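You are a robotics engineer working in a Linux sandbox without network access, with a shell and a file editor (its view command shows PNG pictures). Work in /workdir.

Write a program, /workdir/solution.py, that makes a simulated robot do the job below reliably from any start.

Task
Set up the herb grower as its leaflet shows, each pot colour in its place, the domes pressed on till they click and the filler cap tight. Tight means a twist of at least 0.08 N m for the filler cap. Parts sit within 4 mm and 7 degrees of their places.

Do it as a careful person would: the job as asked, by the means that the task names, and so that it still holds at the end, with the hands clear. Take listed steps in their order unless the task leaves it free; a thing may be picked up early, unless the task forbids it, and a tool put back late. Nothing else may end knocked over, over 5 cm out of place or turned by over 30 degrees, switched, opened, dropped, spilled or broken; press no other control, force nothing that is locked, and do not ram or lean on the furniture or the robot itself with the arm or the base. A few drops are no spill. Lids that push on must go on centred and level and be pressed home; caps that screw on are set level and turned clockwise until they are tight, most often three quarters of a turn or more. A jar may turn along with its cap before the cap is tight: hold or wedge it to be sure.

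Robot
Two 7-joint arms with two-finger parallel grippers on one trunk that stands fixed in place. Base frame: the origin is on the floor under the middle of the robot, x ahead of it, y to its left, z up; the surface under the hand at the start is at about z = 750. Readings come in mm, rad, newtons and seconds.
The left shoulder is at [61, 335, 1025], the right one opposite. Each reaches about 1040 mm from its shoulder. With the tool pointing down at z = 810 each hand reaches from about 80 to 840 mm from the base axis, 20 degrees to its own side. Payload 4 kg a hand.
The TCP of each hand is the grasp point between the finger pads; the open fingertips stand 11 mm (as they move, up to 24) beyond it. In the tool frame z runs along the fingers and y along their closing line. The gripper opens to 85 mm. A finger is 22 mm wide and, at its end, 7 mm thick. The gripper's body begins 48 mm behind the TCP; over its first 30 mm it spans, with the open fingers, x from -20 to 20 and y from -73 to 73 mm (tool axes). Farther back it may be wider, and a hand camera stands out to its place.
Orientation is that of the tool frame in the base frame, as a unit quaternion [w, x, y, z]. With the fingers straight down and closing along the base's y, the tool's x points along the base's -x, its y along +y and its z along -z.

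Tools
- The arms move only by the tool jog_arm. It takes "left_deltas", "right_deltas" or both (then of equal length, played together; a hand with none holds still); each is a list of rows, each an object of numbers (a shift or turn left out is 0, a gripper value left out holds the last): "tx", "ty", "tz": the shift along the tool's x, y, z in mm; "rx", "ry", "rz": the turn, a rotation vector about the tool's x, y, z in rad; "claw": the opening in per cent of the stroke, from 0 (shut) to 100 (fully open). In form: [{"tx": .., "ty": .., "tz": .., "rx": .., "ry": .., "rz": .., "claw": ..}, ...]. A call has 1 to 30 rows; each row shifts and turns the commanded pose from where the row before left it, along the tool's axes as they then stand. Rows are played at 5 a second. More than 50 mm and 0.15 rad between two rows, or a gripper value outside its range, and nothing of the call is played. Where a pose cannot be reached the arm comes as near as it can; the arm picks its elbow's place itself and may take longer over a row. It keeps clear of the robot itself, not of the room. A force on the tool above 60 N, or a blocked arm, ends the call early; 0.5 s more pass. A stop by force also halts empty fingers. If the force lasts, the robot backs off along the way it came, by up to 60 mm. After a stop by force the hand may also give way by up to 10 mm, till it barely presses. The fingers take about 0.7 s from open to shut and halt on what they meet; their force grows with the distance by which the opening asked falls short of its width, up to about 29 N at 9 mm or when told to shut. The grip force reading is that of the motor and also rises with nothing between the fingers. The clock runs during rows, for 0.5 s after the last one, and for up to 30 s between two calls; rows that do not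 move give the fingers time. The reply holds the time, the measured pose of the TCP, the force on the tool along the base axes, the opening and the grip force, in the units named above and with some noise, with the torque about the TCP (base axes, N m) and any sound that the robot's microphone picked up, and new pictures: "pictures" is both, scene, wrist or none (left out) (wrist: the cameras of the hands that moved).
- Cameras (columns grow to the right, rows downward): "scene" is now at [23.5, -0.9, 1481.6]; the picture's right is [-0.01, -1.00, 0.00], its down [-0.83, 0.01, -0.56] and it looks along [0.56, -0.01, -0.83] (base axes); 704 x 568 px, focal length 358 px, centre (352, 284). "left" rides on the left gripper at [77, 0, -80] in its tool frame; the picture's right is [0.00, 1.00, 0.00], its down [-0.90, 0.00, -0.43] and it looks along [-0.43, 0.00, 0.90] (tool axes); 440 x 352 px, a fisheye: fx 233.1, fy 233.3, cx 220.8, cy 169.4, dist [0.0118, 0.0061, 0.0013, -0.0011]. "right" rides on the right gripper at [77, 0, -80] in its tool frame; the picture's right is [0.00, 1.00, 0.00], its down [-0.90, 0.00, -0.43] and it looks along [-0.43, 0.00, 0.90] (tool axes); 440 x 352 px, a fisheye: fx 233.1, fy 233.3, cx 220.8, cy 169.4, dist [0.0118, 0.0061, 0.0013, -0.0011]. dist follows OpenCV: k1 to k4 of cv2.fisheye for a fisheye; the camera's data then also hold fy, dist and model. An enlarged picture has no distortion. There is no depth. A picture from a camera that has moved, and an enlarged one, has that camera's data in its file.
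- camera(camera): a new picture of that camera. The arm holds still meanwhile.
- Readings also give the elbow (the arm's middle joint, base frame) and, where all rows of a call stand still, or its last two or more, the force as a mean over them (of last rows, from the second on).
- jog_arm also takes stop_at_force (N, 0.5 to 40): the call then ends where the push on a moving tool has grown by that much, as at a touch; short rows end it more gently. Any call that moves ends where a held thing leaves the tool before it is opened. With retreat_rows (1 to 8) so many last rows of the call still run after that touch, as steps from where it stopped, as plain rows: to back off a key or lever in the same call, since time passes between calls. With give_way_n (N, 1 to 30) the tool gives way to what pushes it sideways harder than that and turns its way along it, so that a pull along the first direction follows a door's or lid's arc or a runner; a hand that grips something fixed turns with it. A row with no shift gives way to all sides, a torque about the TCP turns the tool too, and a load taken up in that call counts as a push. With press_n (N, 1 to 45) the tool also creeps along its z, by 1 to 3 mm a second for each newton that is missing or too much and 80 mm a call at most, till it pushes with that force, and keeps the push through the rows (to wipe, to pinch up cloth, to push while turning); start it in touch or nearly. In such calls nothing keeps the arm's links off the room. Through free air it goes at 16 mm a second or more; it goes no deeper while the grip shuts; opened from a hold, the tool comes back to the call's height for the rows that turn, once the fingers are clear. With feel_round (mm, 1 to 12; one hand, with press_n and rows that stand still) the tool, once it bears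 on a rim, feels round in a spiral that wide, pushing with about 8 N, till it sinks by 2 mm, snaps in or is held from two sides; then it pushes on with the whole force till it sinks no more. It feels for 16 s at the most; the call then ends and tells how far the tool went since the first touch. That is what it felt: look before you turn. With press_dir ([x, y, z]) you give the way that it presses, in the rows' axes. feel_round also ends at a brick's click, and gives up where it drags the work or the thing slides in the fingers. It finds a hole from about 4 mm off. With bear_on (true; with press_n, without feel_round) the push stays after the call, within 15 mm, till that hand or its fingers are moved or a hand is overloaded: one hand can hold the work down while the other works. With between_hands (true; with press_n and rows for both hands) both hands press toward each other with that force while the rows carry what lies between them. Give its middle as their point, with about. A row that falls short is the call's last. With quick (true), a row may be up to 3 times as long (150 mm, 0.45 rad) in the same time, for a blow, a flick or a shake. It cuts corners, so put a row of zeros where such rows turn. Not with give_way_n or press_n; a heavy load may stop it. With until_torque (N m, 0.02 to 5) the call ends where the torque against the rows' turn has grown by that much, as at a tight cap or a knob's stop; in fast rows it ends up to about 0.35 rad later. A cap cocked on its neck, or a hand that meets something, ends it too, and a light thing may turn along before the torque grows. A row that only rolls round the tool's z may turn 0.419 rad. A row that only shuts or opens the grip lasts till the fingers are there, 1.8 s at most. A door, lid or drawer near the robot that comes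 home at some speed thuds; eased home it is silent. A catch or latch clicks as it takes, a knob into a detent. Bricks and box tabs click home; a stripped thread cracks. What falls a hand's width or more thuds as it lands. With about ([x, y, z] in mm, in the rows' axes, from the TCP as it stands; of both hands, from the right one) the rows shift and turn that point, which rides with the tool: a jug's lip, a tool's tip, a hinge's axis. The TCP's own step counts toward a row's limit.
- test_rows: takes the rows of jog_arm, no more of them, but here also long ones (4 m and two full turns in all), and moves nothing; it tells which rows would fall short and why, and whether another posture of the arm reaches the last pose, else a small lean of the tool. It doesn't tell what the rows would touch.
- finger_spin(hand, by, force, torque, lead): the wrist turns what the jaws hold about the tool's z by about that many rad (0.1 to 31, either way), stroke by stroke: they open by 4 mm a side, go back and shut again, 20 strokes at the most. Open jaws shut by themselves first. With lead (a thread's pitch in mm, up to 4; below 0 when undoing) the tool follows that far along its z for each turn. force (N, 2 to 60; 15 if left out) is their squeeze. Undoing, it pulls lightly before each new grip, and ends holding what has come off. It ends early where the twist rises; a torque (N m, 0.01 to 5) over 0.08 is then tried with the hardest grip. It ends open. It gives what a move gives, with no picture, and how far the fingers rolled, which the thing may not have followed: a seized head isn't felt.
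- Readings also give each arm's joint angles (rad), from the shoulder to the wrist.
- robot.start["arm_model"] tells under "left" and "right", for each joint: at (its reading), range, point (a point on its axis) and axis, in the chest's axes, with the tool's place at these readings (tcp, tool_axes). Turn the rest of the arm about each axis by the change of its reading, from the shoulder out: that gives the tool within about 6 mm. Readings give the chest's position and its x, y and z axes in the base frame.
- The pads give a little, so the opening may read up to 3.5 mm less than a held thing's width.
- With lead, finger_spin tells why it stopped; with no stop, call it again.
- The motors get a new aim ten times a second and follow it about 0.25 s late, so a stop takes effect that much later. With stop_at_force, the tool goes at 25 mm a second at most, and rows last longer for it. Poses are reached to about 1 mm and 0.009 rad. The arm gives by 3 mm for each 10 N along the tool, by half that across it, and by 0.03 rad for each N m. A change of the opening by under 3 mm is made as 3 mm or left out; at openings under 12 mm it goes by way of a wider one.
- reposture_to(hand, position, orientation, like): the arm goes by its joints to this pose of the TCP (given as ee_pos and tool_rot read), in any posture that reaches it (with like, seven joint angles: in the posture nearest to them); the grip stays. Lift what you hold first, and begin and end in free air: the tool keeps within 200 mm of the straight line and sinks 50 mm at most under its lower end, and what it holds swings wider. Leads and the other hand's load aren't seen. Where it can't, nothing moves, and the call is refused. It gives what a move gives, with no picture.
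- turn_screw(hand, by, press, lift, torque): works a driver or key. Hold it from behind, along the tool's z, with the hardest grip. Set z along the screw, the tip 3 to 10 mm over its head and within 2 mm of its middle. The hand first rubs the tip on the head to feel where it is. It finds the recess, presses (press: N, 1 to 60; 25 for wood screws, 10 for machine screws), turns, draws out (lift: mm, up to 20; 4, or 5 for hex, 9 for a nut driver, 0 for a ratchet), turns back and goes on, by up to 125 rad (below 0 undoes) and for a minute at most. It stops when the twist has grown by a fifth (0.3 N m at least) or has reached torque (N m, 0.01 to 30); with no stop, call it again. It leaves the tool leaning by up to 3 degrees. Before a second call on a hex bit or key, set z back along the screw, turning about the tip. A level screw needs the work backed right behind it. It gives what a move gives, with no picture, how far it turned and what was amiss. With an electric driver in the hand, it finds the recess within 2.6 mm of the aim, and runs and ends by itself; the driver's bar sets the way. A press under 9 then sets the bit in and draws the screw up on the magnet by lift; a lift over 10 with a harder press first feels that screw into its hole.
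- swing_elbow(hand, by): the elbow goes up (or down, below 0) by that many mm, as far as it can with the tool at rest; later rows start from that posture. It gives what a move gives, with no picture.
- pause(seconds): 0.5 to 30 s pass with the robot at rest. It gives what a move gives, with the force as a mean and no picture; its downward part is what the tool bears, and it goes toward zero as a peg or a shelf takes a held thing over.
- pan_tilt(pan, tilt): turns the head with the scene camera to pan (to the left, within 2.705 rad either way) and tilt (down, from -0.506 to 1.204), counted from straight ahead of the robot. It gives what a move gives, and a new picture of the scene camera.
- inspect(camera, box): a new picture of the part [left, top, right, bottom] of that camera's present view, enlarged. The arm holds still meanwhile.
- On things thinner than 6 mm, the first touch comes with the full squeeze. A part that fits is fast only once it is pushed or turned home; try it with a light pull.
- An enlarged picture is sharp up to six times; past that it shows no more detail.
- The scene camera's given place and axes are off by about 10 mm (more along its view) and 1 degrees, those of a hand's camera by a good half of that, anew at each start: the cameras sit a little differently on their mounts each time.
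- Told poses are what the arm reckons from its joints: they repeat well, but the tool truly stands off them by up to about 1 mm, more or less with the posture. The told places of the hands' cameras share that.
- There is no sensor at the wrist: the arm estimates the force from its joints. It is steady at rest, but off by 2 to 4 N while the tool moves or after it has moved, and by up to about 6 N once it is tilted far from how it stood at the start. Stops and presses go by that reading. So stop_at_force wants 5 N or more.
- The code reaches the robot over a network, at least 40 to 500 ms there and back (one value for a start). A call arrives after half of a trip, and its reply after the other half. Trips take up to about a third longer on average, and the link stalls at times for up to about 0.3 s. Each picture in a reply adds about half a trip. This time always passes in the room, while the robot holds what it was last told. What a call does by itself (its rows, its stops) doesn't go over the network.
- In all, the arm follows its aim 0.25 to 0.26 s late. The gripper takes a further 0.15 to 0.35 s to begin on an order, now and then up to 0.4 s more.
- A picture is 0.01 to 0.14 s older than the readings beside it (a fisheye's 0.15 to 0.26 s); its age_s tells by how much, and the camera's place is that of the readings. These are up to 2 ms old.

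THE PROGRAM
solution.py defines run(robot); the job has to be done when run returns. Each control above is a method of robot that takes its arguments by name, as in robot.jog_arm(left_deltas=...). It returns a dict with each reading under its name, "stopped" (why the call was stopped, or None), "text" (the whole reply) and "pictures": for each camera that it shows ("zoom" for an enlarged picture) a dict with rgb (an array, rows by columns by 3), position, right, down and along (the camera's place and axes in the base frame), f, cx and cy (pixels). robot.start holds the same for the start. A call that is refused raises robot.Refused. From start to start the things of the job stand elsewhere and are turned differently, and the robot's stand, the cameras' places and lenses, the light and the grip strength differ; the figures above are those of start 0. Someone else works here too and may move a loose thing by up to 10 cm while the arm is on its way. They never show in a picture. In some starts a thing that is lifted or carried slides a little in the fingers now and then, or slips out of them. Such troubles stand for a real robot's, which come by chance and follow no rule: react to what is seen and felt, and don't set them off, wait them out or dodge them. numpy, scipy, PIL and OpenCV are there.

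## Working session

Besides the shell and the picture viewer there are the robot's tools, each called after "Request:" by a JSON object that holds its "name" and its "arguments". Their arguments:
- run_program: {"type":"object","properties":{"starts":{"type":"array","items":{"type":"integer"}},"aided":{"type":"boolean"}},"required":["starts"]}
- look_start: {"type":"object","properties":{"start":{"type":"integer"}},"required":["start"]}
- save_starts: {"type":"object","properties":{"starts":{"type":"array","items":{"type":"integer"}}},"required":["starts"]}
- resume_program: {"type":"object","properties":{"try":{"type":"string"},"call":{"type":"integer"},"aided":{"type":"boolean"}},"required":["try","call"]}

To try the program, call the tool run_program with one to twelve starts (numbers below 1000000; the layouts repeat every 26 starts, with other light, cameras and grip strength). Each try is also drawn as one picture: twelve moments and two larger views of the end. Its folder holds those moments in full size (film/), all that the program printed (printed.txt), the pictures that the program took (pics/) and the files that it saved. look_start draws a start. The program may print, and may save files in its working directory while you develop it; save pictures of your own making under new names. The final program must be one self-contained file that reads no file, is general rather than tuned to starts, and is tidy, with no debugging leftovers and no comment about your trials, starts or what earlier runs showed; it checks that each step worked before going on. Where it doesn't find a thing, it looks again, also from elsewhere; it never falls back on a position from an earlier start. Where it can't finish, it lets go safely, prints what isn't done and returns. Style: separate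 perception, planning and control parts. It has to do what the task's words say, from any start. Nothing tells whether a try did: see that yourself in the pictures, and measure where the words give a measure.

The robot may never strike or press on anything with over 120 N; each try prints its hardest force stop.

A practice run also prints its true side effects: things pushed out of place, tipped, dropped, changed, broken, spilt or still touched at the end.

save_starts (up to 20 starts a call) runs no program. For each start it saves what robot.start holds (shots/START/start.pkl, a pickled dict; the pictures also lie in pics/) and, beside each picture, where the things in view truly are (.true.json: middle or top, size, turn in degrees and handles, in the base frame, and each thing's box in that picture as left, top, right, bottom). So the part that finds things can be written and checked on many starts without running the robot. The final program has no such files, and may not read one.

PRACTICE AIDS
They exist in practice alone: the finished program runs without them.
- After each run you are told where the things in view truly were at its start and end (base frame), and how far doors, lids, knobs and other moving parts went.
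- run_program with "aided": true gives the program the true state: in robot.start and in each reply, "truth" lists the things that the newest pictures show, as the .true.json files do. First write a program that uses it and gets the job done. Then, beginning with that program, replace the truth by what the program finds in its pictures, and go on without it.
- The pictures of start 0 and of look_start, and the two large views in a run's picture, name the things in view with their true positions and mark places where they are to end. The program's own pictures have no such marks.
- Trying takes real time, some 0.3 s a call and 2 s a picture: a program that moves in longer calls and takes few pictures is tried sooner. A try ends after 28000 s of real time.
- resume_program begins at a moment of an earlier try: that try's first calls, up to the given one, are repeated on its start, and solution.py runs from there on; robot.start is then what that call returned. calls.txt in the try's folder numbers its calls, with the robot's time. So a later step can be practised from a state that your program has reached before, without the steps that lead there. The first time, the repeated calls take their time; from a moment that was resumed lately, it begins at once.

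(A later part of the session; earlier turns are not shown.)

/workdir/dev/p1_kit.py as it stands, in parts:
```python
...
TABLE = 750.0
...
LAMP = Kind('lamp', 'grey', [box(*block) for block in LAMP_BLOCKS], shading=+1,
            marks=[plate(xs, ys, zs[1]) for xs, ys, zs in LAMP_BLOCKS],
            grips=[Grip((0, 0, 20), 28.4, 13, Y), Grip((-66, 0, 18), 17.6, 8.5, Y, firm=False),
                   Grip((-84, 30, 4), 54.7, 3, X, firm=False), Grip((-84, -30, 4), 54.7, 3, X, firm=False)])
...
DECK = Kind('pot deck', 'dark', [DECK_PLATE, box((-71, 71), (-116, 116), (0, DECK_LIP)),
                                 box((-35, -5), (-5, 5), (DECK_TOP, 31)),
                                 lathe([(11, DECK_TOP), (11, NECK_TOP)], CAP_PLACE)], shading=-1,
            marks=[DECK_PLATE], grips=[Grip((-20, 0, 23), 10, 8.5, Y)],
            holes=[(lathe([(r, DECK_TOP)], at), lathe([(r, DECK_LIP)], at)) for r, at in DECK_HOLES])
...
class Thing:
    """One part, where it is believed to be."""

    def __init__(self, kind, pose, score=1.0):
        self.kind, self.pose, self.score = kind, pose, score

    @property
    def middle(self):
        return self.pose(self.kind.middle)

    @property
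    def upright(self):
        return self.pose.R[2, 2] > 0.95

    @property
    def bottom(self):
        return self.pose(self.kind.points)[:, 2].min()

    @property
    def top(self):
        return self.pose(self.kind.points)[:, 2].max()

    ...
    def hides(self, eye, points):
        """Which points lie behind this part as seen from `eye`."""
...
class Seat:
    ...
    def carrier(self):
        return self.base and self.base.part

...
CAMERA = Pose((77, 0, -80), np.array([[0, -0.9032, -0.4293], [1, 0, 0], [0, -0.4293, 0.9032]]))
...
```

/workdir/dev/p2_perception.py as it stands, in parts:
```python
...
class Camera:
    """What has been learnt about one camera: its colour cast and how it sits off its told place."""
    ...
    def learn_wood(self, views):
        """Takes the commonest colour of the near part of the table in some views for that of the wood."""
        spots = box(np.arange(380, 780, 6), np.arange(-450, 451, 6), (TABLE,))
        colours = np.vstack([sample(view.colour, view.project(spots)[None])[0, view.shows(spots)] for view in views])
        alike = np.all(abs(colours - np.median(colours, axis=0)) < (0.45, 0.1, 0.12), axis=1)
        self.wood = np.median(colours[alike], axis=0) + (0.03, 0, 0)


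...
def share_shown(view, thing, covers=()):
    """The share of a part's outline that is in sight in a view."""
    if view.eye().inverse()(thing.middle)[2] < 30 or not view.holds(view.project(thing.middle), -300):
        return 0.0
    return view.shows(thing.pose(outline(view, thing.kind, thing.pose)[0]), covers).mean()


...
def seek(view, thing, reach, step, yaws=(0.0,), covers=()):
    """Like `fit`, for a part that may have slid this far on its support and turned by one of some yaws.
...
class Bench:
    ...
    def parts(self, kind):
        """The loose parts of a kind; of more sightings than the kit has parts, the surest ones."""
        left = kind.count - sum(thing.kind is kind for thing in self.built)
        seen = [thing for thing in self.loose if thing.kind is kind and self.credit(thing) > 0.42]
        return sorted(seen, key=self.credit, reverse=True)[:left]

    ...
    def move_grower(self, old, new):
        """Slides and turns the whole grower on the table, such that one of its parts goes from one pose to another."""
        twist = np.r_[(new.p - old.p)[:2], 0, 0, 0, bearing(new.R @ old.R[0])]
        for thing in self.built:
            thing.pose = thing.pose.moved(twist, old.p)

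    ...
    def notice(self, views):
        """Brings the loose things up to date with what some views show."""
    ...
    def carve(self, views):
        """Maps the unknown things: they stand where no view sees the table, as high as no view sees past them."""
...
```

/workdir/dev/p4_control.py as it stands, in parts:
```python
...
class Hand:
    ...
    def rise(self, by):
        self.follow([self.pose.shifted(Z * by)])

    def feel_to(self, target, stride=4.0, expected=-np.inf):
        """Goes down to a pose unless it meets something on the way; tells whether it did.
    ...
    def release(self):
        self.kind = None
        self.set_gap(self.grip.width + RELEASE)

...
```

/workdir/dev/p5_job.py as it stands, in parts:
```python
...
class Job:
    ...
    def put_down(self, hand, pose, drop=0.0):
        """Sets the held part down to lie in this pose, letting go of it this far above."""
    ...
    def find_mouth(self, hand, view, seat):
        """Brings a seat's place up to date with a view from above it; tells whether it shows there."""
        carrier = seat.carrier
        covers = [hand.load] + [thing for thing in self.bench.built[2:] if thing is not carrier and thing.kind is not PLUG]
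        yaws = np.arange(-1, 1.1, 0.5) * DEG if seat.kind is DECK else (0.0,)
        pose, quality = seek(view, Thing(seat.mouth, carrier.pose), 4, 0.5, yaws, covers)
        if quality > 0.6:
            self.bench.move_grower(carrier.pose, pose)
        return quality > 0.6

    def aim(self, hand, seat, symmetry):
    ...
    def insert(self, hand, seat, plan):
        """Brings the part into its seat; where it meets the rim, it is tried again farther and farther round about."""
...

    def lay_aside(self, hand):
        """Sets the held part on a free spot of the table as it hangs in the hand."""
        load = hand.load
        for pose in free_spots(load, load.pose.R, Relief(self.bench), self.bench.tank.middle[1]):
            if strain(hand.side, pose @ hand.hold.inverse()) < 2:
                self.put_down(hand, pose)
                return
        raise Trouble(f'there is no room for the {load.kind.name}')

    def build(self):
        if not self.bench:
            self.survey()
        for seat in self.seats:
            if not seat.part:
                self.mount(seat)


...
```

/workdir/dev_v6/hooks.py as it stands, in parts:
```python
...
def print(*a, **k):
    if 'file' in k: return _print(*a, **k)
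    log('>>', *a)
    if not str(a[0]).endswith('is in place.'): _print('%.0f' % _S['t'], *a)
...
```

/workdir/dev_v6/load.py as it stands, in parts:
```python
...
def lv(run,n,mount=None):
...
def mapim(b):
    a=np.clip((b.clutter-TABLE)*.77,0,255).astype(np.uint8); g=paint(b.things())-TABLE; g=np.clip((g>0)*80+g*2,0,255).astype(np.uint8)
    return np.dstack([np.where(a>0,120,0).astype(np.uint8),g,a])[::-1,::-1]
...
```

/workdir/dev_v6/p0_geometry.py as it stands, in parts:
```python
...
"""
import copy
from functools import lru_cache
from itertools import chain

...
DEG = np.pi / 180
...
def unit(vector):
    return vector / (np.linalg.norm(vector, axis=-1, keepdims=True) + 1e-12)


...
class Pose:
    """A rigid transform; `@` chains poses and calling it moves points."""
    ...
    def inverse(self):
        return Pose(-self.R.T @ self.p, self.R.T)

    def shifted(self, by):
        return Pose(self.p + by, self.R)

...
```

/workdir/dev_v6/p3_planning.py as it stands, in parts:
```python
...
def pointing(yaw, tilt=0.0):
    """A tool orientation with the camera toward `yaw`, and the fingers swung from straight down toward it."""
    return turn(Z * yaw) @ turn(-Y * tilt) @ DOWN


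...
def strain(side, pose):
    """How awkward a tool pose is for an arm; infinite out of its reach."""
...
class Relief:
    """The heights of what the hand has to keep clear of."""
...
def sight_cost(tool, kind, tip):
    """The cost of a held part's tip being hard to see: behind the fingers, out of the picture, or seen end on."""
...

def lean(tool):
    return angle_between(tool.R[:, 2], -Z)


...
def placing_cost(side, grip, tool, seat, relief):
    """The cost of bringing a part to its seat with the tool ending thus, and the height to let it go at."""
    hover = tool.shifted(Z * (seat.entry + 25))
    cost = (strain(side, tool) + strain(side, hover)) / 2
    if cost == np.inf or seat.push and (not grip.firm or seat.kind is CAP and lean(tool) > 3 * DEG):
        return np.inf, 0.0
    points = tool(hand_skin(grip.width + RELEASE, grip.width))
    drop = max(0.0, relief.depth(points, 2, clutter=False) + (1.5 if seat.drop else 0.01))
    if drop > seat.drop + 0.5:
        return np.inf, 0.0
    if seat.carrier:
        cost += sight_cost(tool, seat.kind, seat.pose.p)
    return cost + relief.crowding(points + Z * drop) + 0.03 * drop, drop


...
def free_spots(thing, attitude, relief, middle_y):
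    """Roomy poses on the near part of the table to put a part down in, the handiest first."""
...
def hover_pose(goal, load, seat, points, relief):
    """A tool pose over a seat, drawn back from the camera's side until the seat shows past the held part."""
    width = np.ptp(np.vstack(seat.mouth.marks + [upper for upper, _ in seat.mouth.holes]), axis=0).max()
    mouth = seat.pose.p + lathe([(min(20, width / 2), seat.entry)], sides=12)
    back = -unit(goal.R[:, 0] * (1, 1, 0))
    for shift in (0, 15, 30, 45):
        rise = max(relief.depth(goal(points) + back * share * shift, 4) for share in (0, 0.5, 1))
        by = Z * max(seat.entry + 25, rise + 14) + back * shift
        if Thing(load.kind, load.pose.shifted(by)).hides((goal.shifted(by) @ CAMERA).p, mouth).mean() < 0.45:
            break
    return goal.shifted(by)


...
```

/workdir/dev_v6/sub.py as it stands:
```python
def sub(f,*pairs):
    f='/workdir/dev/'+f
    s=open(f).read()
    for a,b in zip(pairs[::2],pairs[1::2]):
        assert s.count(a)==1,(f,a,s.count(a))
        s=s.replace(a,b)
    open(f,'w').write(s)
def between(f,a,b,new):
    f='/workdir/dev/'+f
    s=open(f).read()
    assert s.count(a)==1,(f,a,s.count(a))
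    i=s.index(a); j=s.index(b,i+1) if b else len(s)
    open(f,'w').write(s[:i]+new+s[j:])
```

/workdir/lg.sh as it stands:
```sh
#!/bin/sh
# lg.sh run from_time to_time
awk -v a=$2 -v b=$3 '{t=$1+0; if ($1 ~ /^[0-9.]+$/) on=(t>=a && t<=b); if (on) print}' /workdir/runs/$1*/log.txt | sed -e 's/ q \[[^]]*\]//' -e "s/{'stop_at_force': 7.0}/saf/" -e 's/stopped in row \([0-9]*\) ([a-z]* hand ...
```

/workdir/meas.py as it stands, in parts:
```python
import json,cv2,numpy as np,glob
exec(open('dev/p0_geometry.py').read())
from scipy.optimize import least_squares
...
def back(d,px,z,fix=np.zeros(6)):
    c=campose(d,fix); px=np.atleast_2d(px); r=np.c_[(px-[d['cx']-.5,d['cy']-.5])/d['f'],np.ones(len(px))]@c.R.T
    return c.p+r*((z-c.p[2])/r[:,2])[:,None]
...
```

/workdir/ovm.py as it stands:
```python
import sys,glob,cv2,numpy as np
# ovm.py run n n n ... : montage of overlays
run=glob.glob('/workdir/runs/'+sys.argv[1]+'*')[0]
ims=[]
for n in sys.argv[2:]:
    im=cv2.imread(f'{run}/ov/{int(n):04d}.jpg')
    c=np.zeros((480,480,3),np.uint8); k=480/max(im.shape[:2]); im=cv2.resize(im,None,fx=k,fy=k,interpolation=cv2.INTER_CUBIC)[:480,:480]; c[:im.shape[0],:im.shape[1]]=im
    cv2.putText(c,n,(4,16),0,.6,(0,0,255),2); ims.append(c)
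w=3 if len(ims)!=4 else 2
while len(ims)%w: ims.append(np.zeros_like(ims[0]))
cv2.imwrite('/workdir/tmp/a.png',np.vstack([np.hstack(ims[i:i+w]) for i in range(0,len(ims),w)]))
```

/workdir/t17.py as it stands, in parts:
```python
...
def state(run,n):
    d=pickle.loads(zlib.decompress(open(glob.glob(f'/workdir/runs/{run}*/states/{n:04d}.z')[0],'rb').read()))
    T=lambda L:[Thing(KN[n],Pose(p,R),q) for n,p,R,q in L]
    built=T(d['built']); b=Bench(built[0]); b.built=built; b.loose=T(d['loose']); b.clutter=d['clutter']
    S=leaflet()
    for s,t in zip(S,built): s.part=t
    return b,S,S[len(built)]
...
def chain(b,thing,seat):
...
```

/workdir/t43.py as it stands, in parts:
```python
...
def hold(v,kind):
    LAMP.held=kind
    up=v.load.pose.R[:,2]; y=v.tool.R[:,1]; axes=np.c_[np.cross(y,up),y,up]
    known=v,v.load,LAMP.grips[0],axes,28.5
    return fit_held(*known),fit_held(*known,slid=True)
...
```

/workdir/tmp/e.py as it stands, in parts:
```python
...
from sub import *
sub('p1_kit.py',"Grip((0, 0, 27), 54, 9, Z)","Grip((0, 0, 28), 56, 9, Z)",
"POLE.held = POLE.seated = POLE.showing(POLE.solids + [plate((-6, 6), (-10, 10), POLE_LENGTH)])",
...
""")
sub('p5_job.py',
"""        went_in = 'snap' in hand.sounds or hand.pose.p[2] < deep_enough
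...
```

```bash
cd /workdir; cat > /tmp/e2.py <<'EOF'
import sys; sys.path.insert(0,'dev')
from sub import *
sub('p1_kit.py','''    @property
    def pose(self):
        return self.carrier.pose @ self.offset if self.base else self.offset
''','''    @property
    def pose(self):
        return self.carrier.pose @ self.offset if self.base else self.offset

    @property
    def mouth_corners(self):
        return self.carrier.pose(np.vstack(self.mouth.marks + [upper for upper, _ in self.mouth.holes]))
''')
sub('p3_planning.py','''def lean(tool):''','''def hides_mouth(tool, seat):
    """Whether a part, held as by the tool at its seat, hides the seat's mouth even when it is drawn well back."""
    by = Z * (seat.entry + 25) - 45 * unit(tool.R[:, 0] * (1, 1, 0))
    eye, corners = tool.shifted(by) @ CAMERA, seat.mouth_corners
    _, down, ahead = eye.inverse()(corners).T
    return np.all((abs(down) > 0.85 * ahead) | Thing(seat.kind, seat.pose.shifted(by)).hides(eye.p, corners))


def lean(tool):''',
'''        cost += sight_cost(tool, seat.kind, seat.pose.p)
''','''        cost += sight_cost(tool, seat.kind, seat.pose.p) + 2.5 * hides_mouth(tool, seat)
''',
'''    width = np.ptp(np.vstack(seat.mouth.marks + [upper for upper, _ in seat.mouth.holes]), axis=0).max()
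''','''    width = np.ptp(seat.mouth_corners, axis=0).max()
''')
sub('p5_job.py','''        """Brings a seat's place up to date with a view from above it; tells whether it shows there."""''',
'''        """Brings a seat's place up to date with a view from above it; tells whether the view agrees that it is there."""''',
'''        pose, quality = seek(view, Thing(seat.mouth, carrier.pose), 4, 0.5, yaws, covers)
        if quality > 0.6:
            self.bench.move_grower(carrier.pose, pose)
        return quality > 0.6
''','''        mouth = Thing(seat.mouth, carrier.pose)
        pose, quality = seek(view, mouth, 4, 0.5, yaws, covers)
        if quality > 0.6:
            self.bench.move_grower(carrier.pose, pose)
        return quality > 0.6 or share_shown(view, mouth, covers) < 0.1
''')
between('p5_job.py','    def lay_aside(self, hand):','    def build(self):','''    def lay_aside(self, hand):
        """Sets the held part on a free spot of the table as it hangs in the hand, or else on what is right under it."""
        load = hand.load
        spots = free_spots(load, load.pose.R, Relief(self.bench), self.bench.tank.middle[1])
        for pose in [pose for pose in spots if strain(hand.side, pose @ hand.hold.inverse()) < 2][:3]:
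            with suppress(OutOfReach):
                self.put_down(hand, pose)
                return
        hand.feel_to(hand.pose.shifted(Z * (TABLE - 8 - hand.load.bottom)))
        self.bench.loose.append(hand.load)
        hand.release()
        hand.rise(40)

''')
sub('p0_geometry.py','import copy\n','import copy\nfrom contextlib import suppress\n')
EOF
python3 /tmp/e2.py; cat > t44.py <<'EOF'
exec(open('t17.py').read().split("if __name__")[0])
b,S,seat=state('021_start52',721)
for s in (S[1],S[2],S[7],S[12],S[17],S[18],S[19],S[20]):
    g=s.kind.grips[0]
    for yaw in (0,180):
        out=''
        for tilt in range(-40,41,5):
            R=pointing(yaw*DEG,tilt*DEG); tool=Pose(s.pose(g.point),R)
            out+='X' if hides_mouth(tool,s) else '.'
        print(s.kind.name,yaw,out)
b,S,seat=state('021_start54',754); chain(b,b.parts(LAMP)[0],seat)
# start 57 with the new wood reference
V=[lv('021_start57',n) for n in (5,8,11,14,19,22,25,28)]
for W in (V[:4],V[4:]): Camera.learn_wood(W[0].camera,W); print(W[0].camera.wood)
b,S,seat=state('021_start57',48); b.loose=[]; b.notice(V); b.carve(V)
for t in b.loose: print(t.kind.name,t.middle.round(),round(t.score,2),end='; ')
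chain(b,b.parts(DECK)[0],seat); cv2.imwrite('tmp/a.png',mapim(b))
EOF
python3 t44.py
```

```text
pot deck 0 XXXXXXXXXXX......
pot deck 180 XXXXXX...........
green pot 0 .................
green pot 180 .................
plug 0 .................
plug 180 .................
dome 0 .................
dome 180 .................
filler cap 0 .................
filler cap 180 .................
level float 0 .................
level float 180 .................
lamp pole 0 .................
lamp pole 180 X................
lamp 0 .................
lamp 180 XXXXXXXXXXXXXXXXX
  2.1s cost 1.3 side -1 grip [-66.   0.  18.] gap 44 pick [ 671.9 -329.7  785.3] yaw -2 tilt 10 -> STOP [ 682.1 -371.2  785.3] yaw 0 tilt 10 tilt 0
  0.2s cost 2.9 side -1 grip [ 0.  0. 20.] gap 54 pick [ 747.1 -371.2  782.7] yaw 0 tilt 15 -> seat [647.6 -93.8 972.4] yaw -1 tilt 15 tilt 0
[ 4.97 -0.11 -0.15]
[ 5.1   0.04 -0.24]
lamp pole [518. 396. 756.] 0.98; pot deck [506. 158. 766.] 0.93; green pot [741.   6. 775.] 0.89; rack [ 504. -373.  763.] 0.89; lamp [ 686. -338.  766.] 0.89; dome [ 719. -111.  769.] 0.88; plug [ 360. -527.  777.] 0.86; plug [ 621. -541.  777.] 0.86; filler cap [ 689. -496.  757.] 0.85; plug [441. -94. 777.] 0.85; dome [ 575. -383.  768.] 0.84; plug [ 584. -309.  777.] 0.83; plug [ 486. -417.  782.] 0.83; dome [ 327. -453.  768.] 0.83; green pot [841. 188. 775.] 0.82; dome [ 906. -365.  768.] 0.81; purple pot [670. 322. 775.] 0.77; level float [ 847. -548.  790.] 0.77; yellow pot [791. 302. 775.] 0.72; dome [ 388. -243.  768.] 0.72; yellow pot [686.  85. 775.] 0.64; lamp pole [870. 725. 756.] 0.62; lamp pole [798.  25. 756.] 0.51; dome [ 531. -679.  769.] 0.5;   0.2s cost 2.4 side 1 grip [-20.   0.  23.] gap 36 pick [506.9 181.8 790.9] yaw -93 tilt 15 -> seat [541.7 -89.8 852.3] yaw 0 tilt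 15 tilt 0
```

```bash
cd /workdir; sed -i 's/abs(down) > 0.85 \* ahead/abs(down) > 1.2 * ahead/' dev/p3_planning.py; python3 t44.py | head -2; for s in 52 53 54 55 56 58 59 60 62 63; do echo "== $s"; grep "FORCED DROP\|spot \|study \|>> [LSGPT][otiur]" runs/021_start$s/log.txt | grep -v "is in place" | cut -c1-210 | head -14; done
```

```text
pot deck 0 XXXXXXXXX........
pot deck 180 X................
== 52
 418.6 FORCED DROP of dome at [ 81. -59. 147.]
 423.1 >> Looking again: the dome left the fingers.
 563.0     study [380, 383, 386] 2.7s dome [ 527.3 -701.2  769. ] -> None
 592.1     study [395, 398, 401] 3.2s dome [ 515.2 -774.1  769. ] -> None
 592.1 >> Starting this step anew: no grasp on a dome is free.
 676.3     study [436, 439, 442] 3.6s dome [771.5  31.3 768.5] -> [774.   33.5 775.7] tilt 43 bottom 749.5 0.73 
 711.0     study [447, 450, 453] 3.3s dome [773.8  32.8 775.7] -> None
 727.8     study [460, 463, 466] 3.2s dome [ 528.8 -788.9  769. ] -> None
 727.8 >> Starting this step anew: no grasp on a dome is free.
 803.6     study [499, 502, 505] 2.0s dome [893.6  96.7 768.5] -> None
 817.3     study [514, 517, 520] 2.9s dome [771.   31.1 768.5] -> [773.8  33.5 776.1] tilt 43 bottom 749.9 0.74 
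 842.4     study [523, 526, 529] 2.7s dome [773.7  33.5 776.1] -> [773.9  33.7 776.2] tilt 42 bottom 750.0 0.72 
 880.0 >> Looking again: the dome left the fingers.
 890.8     study [545, 548, 551] 3.2s dome [724.3 -10.1 768.5] -> [723.8 -10.5 768.5] tilt 180 bottom 750.0 0.73 
== 53
 398.2 FORCED DROP of plug at [-27. -44. 177.]
 406.6 >> Looking again: the plug left the fingers.
 439.1     study [259, 262, 265] 3.6s plug [411.4 -14.9 761.2] -> [411.6 -15.  761.2] tilt 87 bottom 750.0 0.87 true-err [ 0.6 -0.   0.2] tilt 87 yaw 46.0
 460.8 >> Putting the plug back: the place for the plug is not where it was.
 510.7     study [294, 297, 301] 3.4s plug [417.2 -15.8 761. ] -> [417.1 -15.9 761.2] tilt 87 bottom 750.0 0.86 true-err [1.1 1.1 0.2] tilt 87 yaw 48.0
 598.0     study [343, 346, 349] 4.2s dome [707.7 137.1 768.5] -> [707.7 137.  768.5] tilt 0 bottom 750.0 0.89 true-err [0.7 1.  0.5] tilt 0 yaw -172.0
 614.3 FORCED DROP of dome at [ 67.  96. 146.]
 619.4 >> Looking again: the dome left the fingers.
 648.5     study [370, 373, 376] 4.5s dome [709.8 147.4 769. ] -> [710.  147.7 769. ] tilt 90 bottom 750.0 0.75 true-err [1.  0.7 0. ] tilt 90 yaw 67.0
 688.1     study [389, 392, 395] 4.4s dome [700.3 171.2 769. ] -> [700.2 171.2 769. ] tilt 90 bottom 750.0 0.71 true-err [1.2 1.2 0. ] tilt 90 yaw -179.0
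 826.6     study [470, 473, 476] 4.1s dome [ 427.  -354.1  768.5] -> [ 426.2 -354.5  768.5] tilt 0 bottom 750.0 0.84 
 875.9     study [498, 501, 504] 3.6s dome [ 759.2 -404.9  768.5] -> [ 759.  -405.   768.5] tilt 0 bottom 750.0 0.89 
 925.9 FORCED DROP of filler cap at [ -35. -114.  134.]
 932.5 >> Looking again: the filler cap left the fingers.
== 54
 240.5 FORCED DROP of green pot at [ 69. 127. 164.]
 247.4 >> Looking again: the green pot left the fingers.
 263.2     study [166, 169, 172] 3.5s green pot [679.8 106.  768.7] -> [679.6 105.7 768.7] tilt 77 bottom 750.0 0.75 true-err [-0.4  0.7  0.7] tilt 78 yaw 168.0
 337.2 FORCED DROP of plug at [ 48. -84. 166.]
 343.1 >> Looking again: the plug left the fingers.
 369.9     spot [240, 243, 246] plug [ 621.6 -190.1  864. ] [('seedling plug', [620.0, -191.0, 852.0], 0), ('seedling plug', [600.0, -14.0, 815.0], 0)]
 378.5     study [249, 252, 255] 3.9s plug [ 621.6 -190.1  864. ] -> [ 619.4 -190.5  851. ] tilt 0 bottom 824.0 0.79 true-err [-0.6  0.5 -1. ] tilt 0 yaw -130.0
 556.2     study [378, 381, 384] 3.7s dome [ 358.2 -193.6  768.5] -> [ 358.2 -193.9  768.5] tilt 0 bottom 750.0 0.88 true-err [0.2 0.1 0.5] tilt 0 yaw 180.0
 600.3     study [407, 410, 413] 3.9s dome [ 416.9 -516.5  768.5] -> [ 416.6 -517.   768.5] tilt 0 bottom 750.0 0.79 
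 614.6 FORCED DROP of dome at [-53. -43. 145.]
 621.8 >> Looking again: the dome left the fingers.
 678.8     study [457, 460, 463] 3.7s dome [ 348.1 -358.6  768.5] -> None
 678.8 >> Starting this step anew: no grasp on a dome is free.
 740.7     study [494, 497, 500] 3.8s dome [ 527.8 -747.7  769. ] -> None
== 55
 463.3     study [265, 268, 271] 3.4s dome [723.3 -26.3 768.5] -> [723.3 -26.2 768.5] tilt 0 bottom 750.0 0.86 true-err [0.3 0.8 0.5] tilt 0 yaw 148.0
 539.4 FORCED DROP of dome at [ 69. -27. 147.]
 544.3 >> Looking again: the dome left the fingers.
 719.2     study [415, 418, 421] 3.3s dome [739.5 -75.3 769. ] -> [739.3 -72.5 768.5] tilt 180 bottom 750.0 0.78 
 743.9     study [424, 427, 430] 4.4s dome [737.6 -74.5 768.5] -> [739.  -72.8 768.5] tilt 180 bottom 750.0 0.68 
 805.2     study [452, 455, 458] 4.0s dome [707.2  65.8 768.5] -> [703.   67.4 768.5] tilt 180 bottom 750.0 0.66 
 848.1     study [473, 476, 479] 2.9s dome [696.8  80.9 769.1] -> [696.8  80.8 769. ] tilt 90 bottom 750.0 0.74 
 874.5     study [484, 487, 490] 4.1s dome [699.   80.7 769. ] -> [698.5  81.4 769. ] tilt 90 bottom 750.0 0.76 
 917.1     study [504, 507, 510] 3.1s dome [705.2 122.3 769. ] -> [705.3 122.3 769. ] tilt 90 bottom 750.0 0.70 
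1146.0 FORCED DROP of filler cap at [ -61. -126.  134.]
1152.7 >> Looking again: the filler cap left the fingers.
1179.3     spot [641, 644, 647] filler cap None []
1274.8 >> Starting this step anew: no filler cap is in sight.
1371.6 >> Giving up: no filler cap is in sight.
== 56
 193.3     study [111, 114, 117] 4.4s yellow pot [ 707.4 -131.2  775.5] -> [ 707.1 -131.4  775.5] tilt 0 bottom 750.0 0.87 true-err [ 0.1 -1.4 -0.5] tilt 0 yaw 154.0
 204.9 FORCED DROP of yellow pot at [ 78. -67. 154.]
 209.5 >> Looking again: the yellow pot left the fingers.
 231.1     study [138, 141, 144] 3.6s yellow pot [ 737.  -151.8  775.5] -> [ 737.3 -151.5  775.5] tilt 180 bottom 750.0 0.85 true-err [-0.7 -0.5  0.5] tilt 180 yaw 7.0
 277.2     study [160, 163, 166] 3.8s yellow pot [699.3  66.8 768.6] -> [698.7  66.1 768.7] tilt 77 bottom 750.0 0.72 true-err [-0.3 -0.9  0.7] tilt 78 yaw 169.0
 378.0 FORCED DROP of plug at [-70.  56. 166.]
 382.0 >> Looking again: the plug left the fingers.
 407.6     study [249, 252, 255] 3.2s plug [414.1 -37.9 761.2] -> [413.2 -37.7 761.2] tilt 87 bottom 750.0 0.85 true-err [0.2 0.3 0.2] tilt 87 yaw 65.0
 654.0     study [420, 423, 426] 4.5s dome [ 644.9 -548.3  768.5] -> [ 645.2 -548.2  768.5] tilt 0 bottom 750.0 0.88 true-err [ 0.2 -0.2  0.5] tilt 0 yaw -72.0
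 724.4     study [464, 467, 470] 4.1s dome [ 836.4 -588.4  768.5] -> [ 837.3 -587.9  768.5] tilt 0 bottom 750.0 0.85 
 736.5 FORCED DROP of dome at [  -3. -107.  173.]
 744.2 >> Looking again: the dome left the fingers.
 768.1     study [493, 496, 499] 2.6s dome [617.5 301.7 769. ] -> None
 768.1 >> Starting this step anew: no grasp on a dome is free.
== 58
 448.1 FORCED DROP of dome at [-19.  65. 145.]
 453.1 >> Looking again: the dome left the fingers.
 562.0     study [348, 351, 354] 3.9s dome [ 743.4 -238.7  768.5] -> [ 741.7 -238.6  768.5] tilt 0 bottom 750.0 0.91 
 791.8 FORCED DROP of level float at [-72.  -5. 207.]
 799.3 >> Looking again: the level float left the fingers.
 824.1     study [464, 467, 470] 3.7s level float [410.6 -31.6 759.6] -> [412.2 -33.5 759.6] tilt 85 bottom 750.0 0.70 true-err [-0.8  0.5 -0.4] tilt 85 yaw 79.0
 842.0     study [473, 476, 479] 3.3s level float [412.9 -33.3 759.6] -> [412.2 -33.5 759.6] tilt 85 bottom 750.0 0.74 true-err [-0.8  0.5 -0.4] tilt 85 yaw 79.0
 893.4 >> Looking again: the lamp pole left the fingers.
== 59
 209.5     study [128, 131, 134] 3.7s yellow pot [700.2 316.6 775.5] -> [699.2 316.9 775.5] tilt 0 bottom 750.0 0.90 true-err [ 0.2 -0.1 -0.5] tilt 0 yaw -161.0
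 257.0 FORCED DROP of green pot at [ 21.  80. 168.]
 265.1 >> Looking again: the green pot left the fingers.
 278.9     spot [171, 174, 177] green pot None [('pot deck', [564.0, 10.0, 827.0], 0), ('purple net pot', [599.0, 9.0, 810.0], 0), ('yellow net pot', [532.0, 49.0, 810.0], 0), ('yellow net pot', [599.0, -64.0, 
 335.6     study [209, 212, 215] 3.8s green pot [549.9 280.9 768.7] -> [549.7 280.7 768.7] tilt 77 bottom 750.0 0.75 true-err [-0.3 -0.3  0.7] tilt 78 yaw -139.0
 410.9 FORCED DROP of plug at [ 35. -43. 166.]
 415.9 >> Looking again: the plug left the fingers.
 604.3     study [400, 403, 406] 3.9s dome [ 309.8 -367.8  768.5] -> [ 310.3 -368.9  768.5] tilt 0 bottom 750.0 0.83 
 619.2 FORCED DROP of dome at [-49.  -2. 148.]
 626.5 >> Looking again: the dome left the fingers.
 691.5     study [456, 459, 462] 3.5s dome [370.1 -50.  769. ] -> None
 691.5 >> Starting this step anew: no grasp on a dome is free.
 752.1     study [493, 496, 499] 3.2s dome [ 526.2 -725.5  769. ] -> None
 752.1 >> Starting this step anew: no grasp on a dome is free.
== 60
 345.5 FORCED DROP of plug at [-27. -71. 168.]
 350.8 >> Looking again: the plug left the fingers.
 382.2     spot [237, 240, 243] plug [501.2 -46.6 834. ] [('seedling plug', [600.0, 9.0, 815.0], 0), ('seedling plug', [504.0, -49.0, 836.0], 87), ('seedling plug', [599.0, 86.0, 815.0], 0)]
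 393.9     study [246, 249, 252] 3.3s plug [501.2 -46.6 834. ] -> [503.6 -48.7 835.1] tilt 87 bottom 824.0 0.82 true-err [-0.4  0.3 -0.9] tilt 87 yaw -157.0
 413.3     study [257, 260, 263] 2.9s plug [504.7 -48.8 835.1] -> [504.2 -49.  835.1] tilt 87 bottom 824.0 0.80 true-err [ 0.2  0.  -0.9] tilt 87 yaw -157.0
 432.8     study [268, 271, 274] 3.2s plug [ 870.1 -336.3  777. ] -> [ 870.2 -336.2  777. ] tilt 0 bottom 750.0 0.95 true-err [ 0.2 -0.2  0. ] tilt 0 yaw -161.0
 499.6     study [312, 315, 318] 3.2s plug [504.2 -49.  835.1] -> [503.5 -48.9 835.1] tilt 87 bottom 824.0 0.81 true-err [-0.5  0.1 -0.9] tilt 87 yaw -157.0
 499.6 >> Starting this step anew: no grasp on a plug is free.
 563.8     study [351, 354, 357] 3.4s plug [503.7 -48.5 835.1] -> [504.3 -49.  835.1] tilt 87 bottom 824.0 0.79 true-err [ 0.3 -0.  -0.9] tilt 87 yaw -157.0
 582.9     study [362, 365, 368] 3.5s plug [504.3 -49.  835.1] -> [503.4 -48.8 835.1] tilt 87 bottom 824.0 0.78 true-err [-0.6  0.2 -0.9] tilt 87 yaw -157.0
 582.9 >> Starting this step anew: no grasp on a plug is free.
 650.0     study [402, 405, 408] 3.2s plug [504.4 -48.3 835.1] -> [504.  -48.8 835.1] tilt 87 bottom 824.0 0.81 true-err [ 0.   0.2 -0.9] tilt 87 yaw -157.0
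 668.8     study [413, 416, 419] 3.6s plug [504.  -48.8 835.1] -> [503.5 -49.  835.1] tilt 87 bottom 824.0 0.80 true-err [-0.5  0.  -0.9] tilt 87 yaw -157.0
 668.8 >> Giving up: no grasp on a plug is free.
== 62
 128.6     study [70, 73, 76] 3.8s green pot [825.9  46.2 775.5] -> [826.3  46.4 775.5] tilt 0 bottom 750.0 0.92 true-err [ 2.3  0.4 -0.5] tilt 0 yaw 54.0
 431.9 FORCED DROP of dome at [-73.  76. 146.]
 436.4 >> Looking again: the dome left the fingers.
 459.2     study [296, 299, 302] 3.6s dome [549.6  97.9 769. ] -> [550.4  96.8 769. ] tilt 90 bottom 750.0 0.76 true-err [ 2.4 -0.2 -0. ] tilt 90 yaw -70.0
 669.3 FORCED DROP of filler cap at [ -66. -124.  134.]
 674.2 >> Looking again: the filler cap left the fingers.
 695.2     spot [450, 453, 456] filler cap None []
 954.2 >> Putting the filler cap back: the filler cap does not go in.
 986.7     study [633, 636, 639] 3.7s filler cap [ 540.7 -148.7  757. ] -> [ 541.1 -148.6  759. ] tilt 2 bottom 751.5 0.81 
1172.9 >> Putting the filler cap back: the filler cap does not go in.
1204.0     study [757, 760, 763] 4.0s filler cap [ 540.3 -147.3  759. ] -> [ 540.1 -148.4  757. ] tilt 0 bottom 750.0 0.69 
1390.0 >> Putting the filler cap back: the filler cap does not go in.
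1422.7     study [881, 884, 887] 4.4s filler cap [ 539.9 -149.3  757. ] -> [ 539.8 -149.3  757. ] tilt 0 bottom 750.0 0.74 
== 63
 243.4     study [128, 131, 134] 3.8s yellow pot [427.3  48.4 775.5] -> [426.1  50.1 775.5] tilt 0 bottom 750.0 0.92 true-err [ 0.1  0.1 -0.5] tilt 0 yaw 102.0
 422.2 FORCED DROP of plug at [-18.  -1. 176.]
 430.5 >> Looking again: the plug left the fingers.
 602.0     study [340, 343, 346] 3.7s dome [ 395.  -361.7  768.5] -> [ 394.7 -362.1  768.5] tilt 0 bottom 750.0 0.84 true-err [-0.3 -0.1  0.5] tilt 0 yaw -59.0
 657.5 FORCED DROP of dome at [  -1. -113.  168.]
 664.5 >> Looking again: the dome left the fingers.
 710.7     study [384, 387, 390] 2.9s dome [ 528.8 -738.6  769. ] -> None
 741.5     study [399, 402, 405] 4.7s dome [ 591.8 -152.8  769. ] -> [ 592.  -152.3  769. ] tilt 90 bottom 750.0 0.73 
 784.5     study [418, 421, 424] 3.6s dome [ 419.2 -148.5  769. ] -> [ 418.7 -148.6  769. ] tilt 90 bottom 750.0 0.66 
 954.5 FORCED DROP of level float at [ -17. -113.  190.]
 959.8 >> Looking again: the level float left the fingers.
 980.2     spot [490, 493, 496] level float None []
1049.5     study [528, 531, 534] 3.6s level float [ 551.8 -184.2  759.6] -> [ 551.6 -184.3  759.6] tilt 85 bottom 750.0 0.71 true-err [-0.4 -0.3 -0.4] tilt 85 yaw 7.0
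1089.1     study [549, 552, 555] 3.2s level float [ 421.9 -187.7  759.6] -> [ 421.8 -188.5  759.6] tilt 85 bottom 750.0 0.71 true-err [0.8 0.5 0.6] tilt 85 yaw 7.0
```

```bash
cd /workdir; ./lg.sh 021_start52 415 600 170 | grep -v "#[0-9]* [lr] \|  *fit" | head -40; python3 ovm.py 021_start52 $(ls runs/021_start52/ov | sed 's/.jpg//' | awk '$1>=283 && $1<=300' | head -3) 380 395 436
```

```text
 418.6 FORCED DROP of dome at [ 81. -59. 147.]
 423.1 >> Looking again: the dome left the fingers.
 446.8 notice [310] 1.0s lamp [ 642.5 -292.4 765.9] 0.97
 446.8 plan dome [437.8 -23.8 768.5] 0.9s cost 1.6 side -1 pick [437.8 -23.8 783.2] yaw 15 tilt 0 gap 64 drop 0.0 -> seat [600. -40.8 861.4] yaw 30 tilt 0
 452.5 notice [313] 0.2s dome [437.7 -23.5 768.5] 0.91
 452.5 plan dome [437.7 -23.5 768.5] 0.5s cost 1.6 side -1 pick [437.7 -23.5 783.2] yaw 15 tilt 0 gap 64 drop 0.0 -> seat [600. -40.8 861.4] yaw 30 tilt 0
 478.0 >> The dome is in place.
 478.0 == state 333 before dome 14
 478.0 plan dome [ 424.7 -422.7 768.5] 0.8s cost 1.2 side -1 pick [ 424.7 -422.7 783.2] yaw 15 tilt 0 gap 64 drop 0.0 -> seat [ 600.1 -115.6 861.4] yaw 45 tilt 0
 482.3 notice [336] 0.3s dome [ 424.3 -422.9 768.5] 0.88
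 482.3 plan dome [ 424.3 -422.9 768.5] 0.8s cost 1.2 side -1 pick [ 424.3 -422.9 783.2] yaw 15 tilt 0 gap 64 drop 0.0 -> seat [ 600.1 -115.6 861.4] yaw 45 tilt 0
 507.6 >> The dome is in place.
 507.6 == state 355 before dome 15
 507.6 plan dome [ 685.3 -487.6 768.5] 0.9s cost 1.5 side -1 pick [ 685.3 -487.6 783.2] yaw 0 tilt 0 gap 64 drop 0.0 -> seat [533.7 -0. 861.4] yaw 75 tilt 0
 511.8 notice [358] 0.4s filler cap [ 755.5 -440. 757. ] 0.91; dome [ 685.8 -487.1 768.5] 0.90
 511.8 plan dome [ 685.8 -487.1 768.5] 0.8s cost 1.5 side -1 pick [ 685.8 -487.1 783.2] yaw 15 tilt 0 gap 64 drop 0.0 -> seat [533.7 -0. 861.4] yaw 75 tilt 0
 541.5 >> The dome is in place.
 541.5 == state 377 before dome 16
 541.5 plan dome [ 527.3 -701.2 769. ] 6.3s cost 33.2 side -1 pick [ 527.4 -701.6 783.2] yaw -76 tilt 0 gap 64 drop 0.0 -> STOP [ 620. -439.7 783.2] yaw 90 tilt 0
 563.0 study [380, 383, 386] 2.7s dome [ 527.3 -701.2 769. ] -> None
 572.6 notice [389] 0.8s dome [ 521.7 -667.2 768.5] 0.52
 580.2 notice [392] 1.9s lamp pole [ 518.8 -911.4 756. ] tilt 90 0.59; dome [ 515.2 -774.1 769. ] tilt 90 0.58; lamp pole [ 613.8 -910.8 756. ] tilt 90 0.58; dome [ 518.3
 592.1 study [395, 398, 401] 3.2s dome [ 515.2 -774.1 769. ] -> None
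 592.1 >> Starting this step anew: no grasp on a dome is free.
```

View /workdir/tmp/a.png

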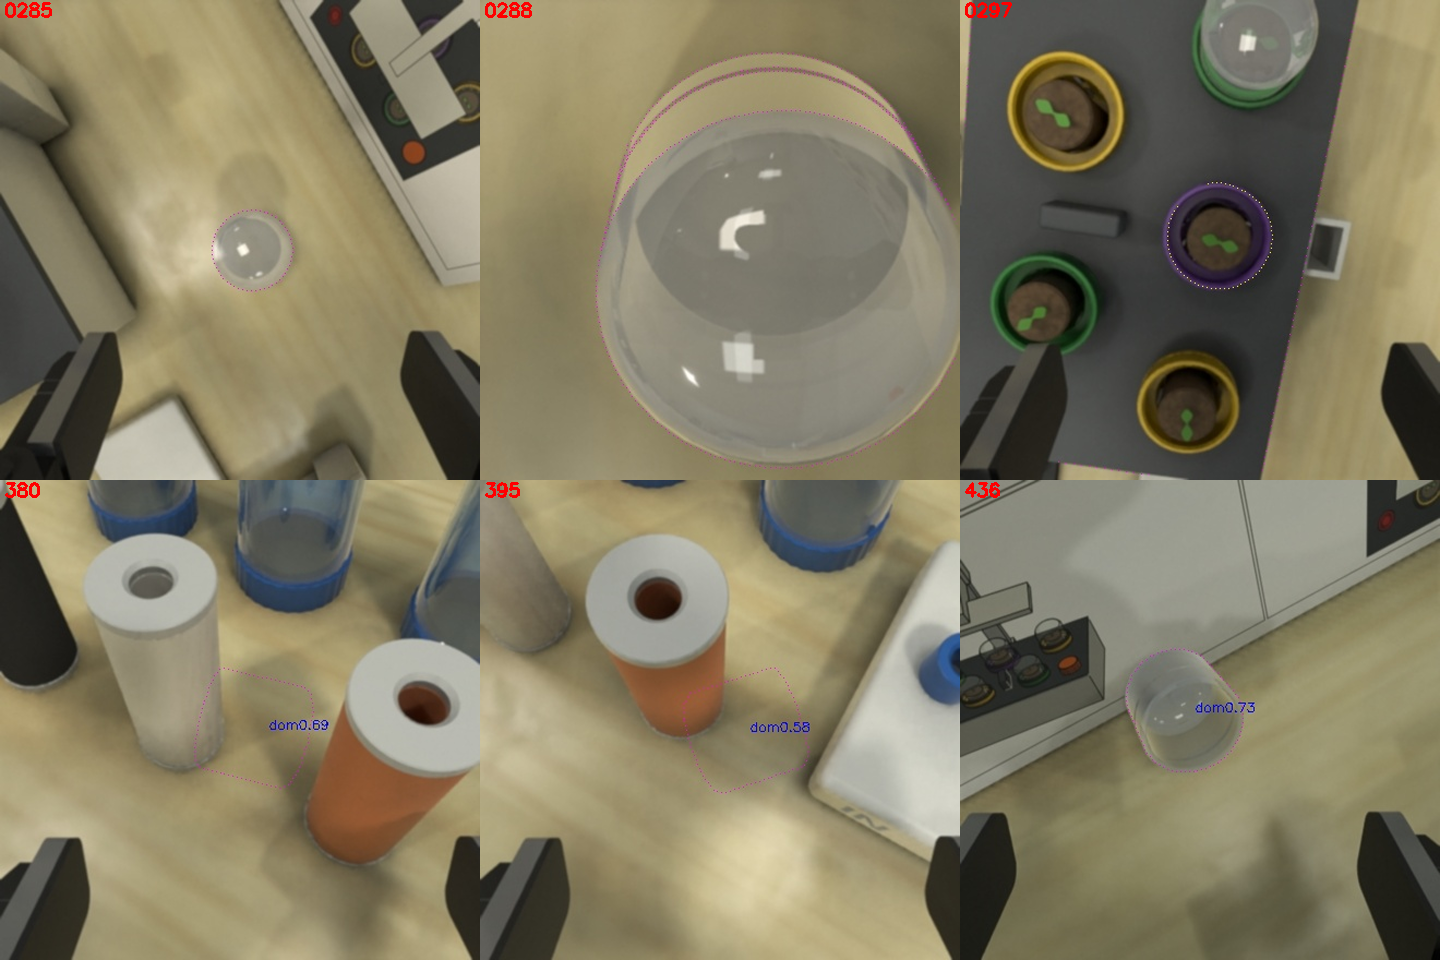

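```bash
cd /workdir; ./lg.sh 021_start62 668 740 170 | grep -v "#[0-9]* [lr] " | head -14; ./lg.sh 021_start53 925 1000 170 | grep -v "#[0-9]* [lr] " | head -14; ./lg.sh 021_start55 1146 1280 150 | grep "notice\|#63[0-9] " | cut -c1-150|head; python3 ovm.py 021_start62 633 636 639; cp tmp/a.png tmp/b.png;  python3 ovm.py 021_start55 641 644 647; python3 -c "
import cv2,numpy as np
cv2.imwrite('tmp/a.png',np.vstack([cv2.imread('tmp/b.png'),cv2.imread('tmp/a.png')]))"
```

```text
 669.3 FORCED DROP of filler cap at [ -66. -124. 134.]
 674.2 >> Looking again: the filler cap left the fingers.
 677.2 fit 441 pot deck q 0.98 moved [ 0.1 -0.4 0. ] [ 0. -0. 0.] true-err [0.5 0.2 0.1] tilt 0 yaw -90.0
 677.2 fit 441 filler cap q 0.18 moved [-0. -3.3 1.1] [0. 0. 0.] 
 681.2 fit 444 pot deck q 1.00 moved [-0. 1.2 0. ] [-0. 0. -0.] true-err [0.5 1.4 0.1] tilt 0 yaw -90.0
 681.2 fit 444 filler cap q 0.11 moved [-4.5 -2.5 -0.3] [-0.1 0. 0. ] 
 684.8 notice [447] 0.5s 
 687.7 fit 450 pot deck q 1.00 moved [ 0. -1.5 0. ] [-0. -0. 0.] true-err [ 0.5 -0.1 0.1] tilt 0 yaw -90.0
 690.4 fit 453 pot deck q 1.00 moved [-0.3 0. 0. ] [-0. -0. 0.] true-err [ 0.1 -0.1 0.1] tilt 0 yaw -90.0
 695.2 fit 456 pot deck q 1.00 moved [0.2 1.2 0. ] [0. 0. 0.] true-err [0.3 1.2 0.1] tilt 0 yaw -90.0
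 695.2 spot [450, 453, 456] filler cap None []
 711.1 notice [461, 464, 467, 470] 5.8s lamp [ 776. -268.4 765.9] 0.95
 rack [ 605.4 -287.4 762.5] 0.93
 lamp pole [621.3 481.6 756. ] tilt 90 0.84
 925.9 FORCED DROP of filler cap at [ -35. -114. 134.]
 932.5 >> Looking again: the filler cap left the fingers.
 935.4 fit 538 pot deck q 0.89 moved [-0. 0.1 -0. ] [ 0. -0. 0.] true-err [0.7 0.1 0.1] tilt 0 yaw -90.0
 935.4 fit 538 filler cap q 0.23 moved [ 3.3 -0.9 -0.1] [-0.1 0.3 -0. ] 
 939.1 fit 541 pot deck q 0.90 moved [ 0.4 -0.1 0. ] [-0. -0. -0.1] true-err [ 1. -0.1 0.1] tilt 0 yaw -90.0
 939.1 fit 541 filler cap q 0.16 moved [ 1.7 -0.8 -1.3] [ 0.1 0. -0. ] 
 942.7 notice [544] 0.6s 
 947.7 fit 547 pot deck q 0.99 moved [-0.3 0.4 -0. ] [ 0. -0. 0.1] true-err [0.7 0.3 0.1] tilt 0 yaw -90.0
 952.3 fit 550 pot deck q 0.99 moved [-0.2 -0.9 0. ] [ 0. 0. -0.] true-err [ 0.5 -0.6 0.1] tilt 0 yaw -90.0
 957.6 fit 553 pot deck q 0.96 moved [0.4 1.2 0. ] [ 0. -0. 0.1] true-err [1. 0.7 0.1] tilt 0 yaw -90.0
 957.6 spot [547, 550, 553] filler cap None []
 968.5 #556 repo r 0 {'position': [420.0, -520.0, 1080.0]} [ 420.3 -519.6 1080.2] yaw -0 tilt 10 F [0.5, -0.3, 0.2] g 85.1 
 980.0 notice [559, 562, 565, 568] 4.7s lamp [ 684.4 -242. 765.9] 0.98
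 lamp pole [557.6 475.9 756. ] tilt 90 0.95
1156.0 #631 r 4 [ 508.4 -142.9 888.5] yaw 30 tilt -0 F [-0.6, -0.8, 0.8] g 85.3 
1160.5 #634 r 14 [ 521.4 -187.3 857.7] yaw 90 tilt 55 F [-3.6, -2.7, 1.5] g 85.0 
1163.4 #637 r 6 [ 505. -308.6 928.2] yaw 90 tilt 55 F [-1.0, -1.6, 0.9] g 85.3 
1163.4 notice [638] 0.3s level float [ 566.1 -300.2 790. ] 0.78
1204.9 notice [653, 656, 659, 662] 6.1s lamp pole [500.2 454.5 756. ] tilt 90 0.97
1232.3 notice [668, 671, 674, 677] 5.9s lamp pole [500.2 454.5 756. ] tilt 90 0.97
1255.0 notice [682, 685, 688, 691] 3.4s lamp pole [500.3 454.2 756. ] tilt 90 0.97
1274.8 notice [696, 699, 702, 705] 5.6s lamp pole [500.3 454.2 756. ] tilt 90 0.97
```

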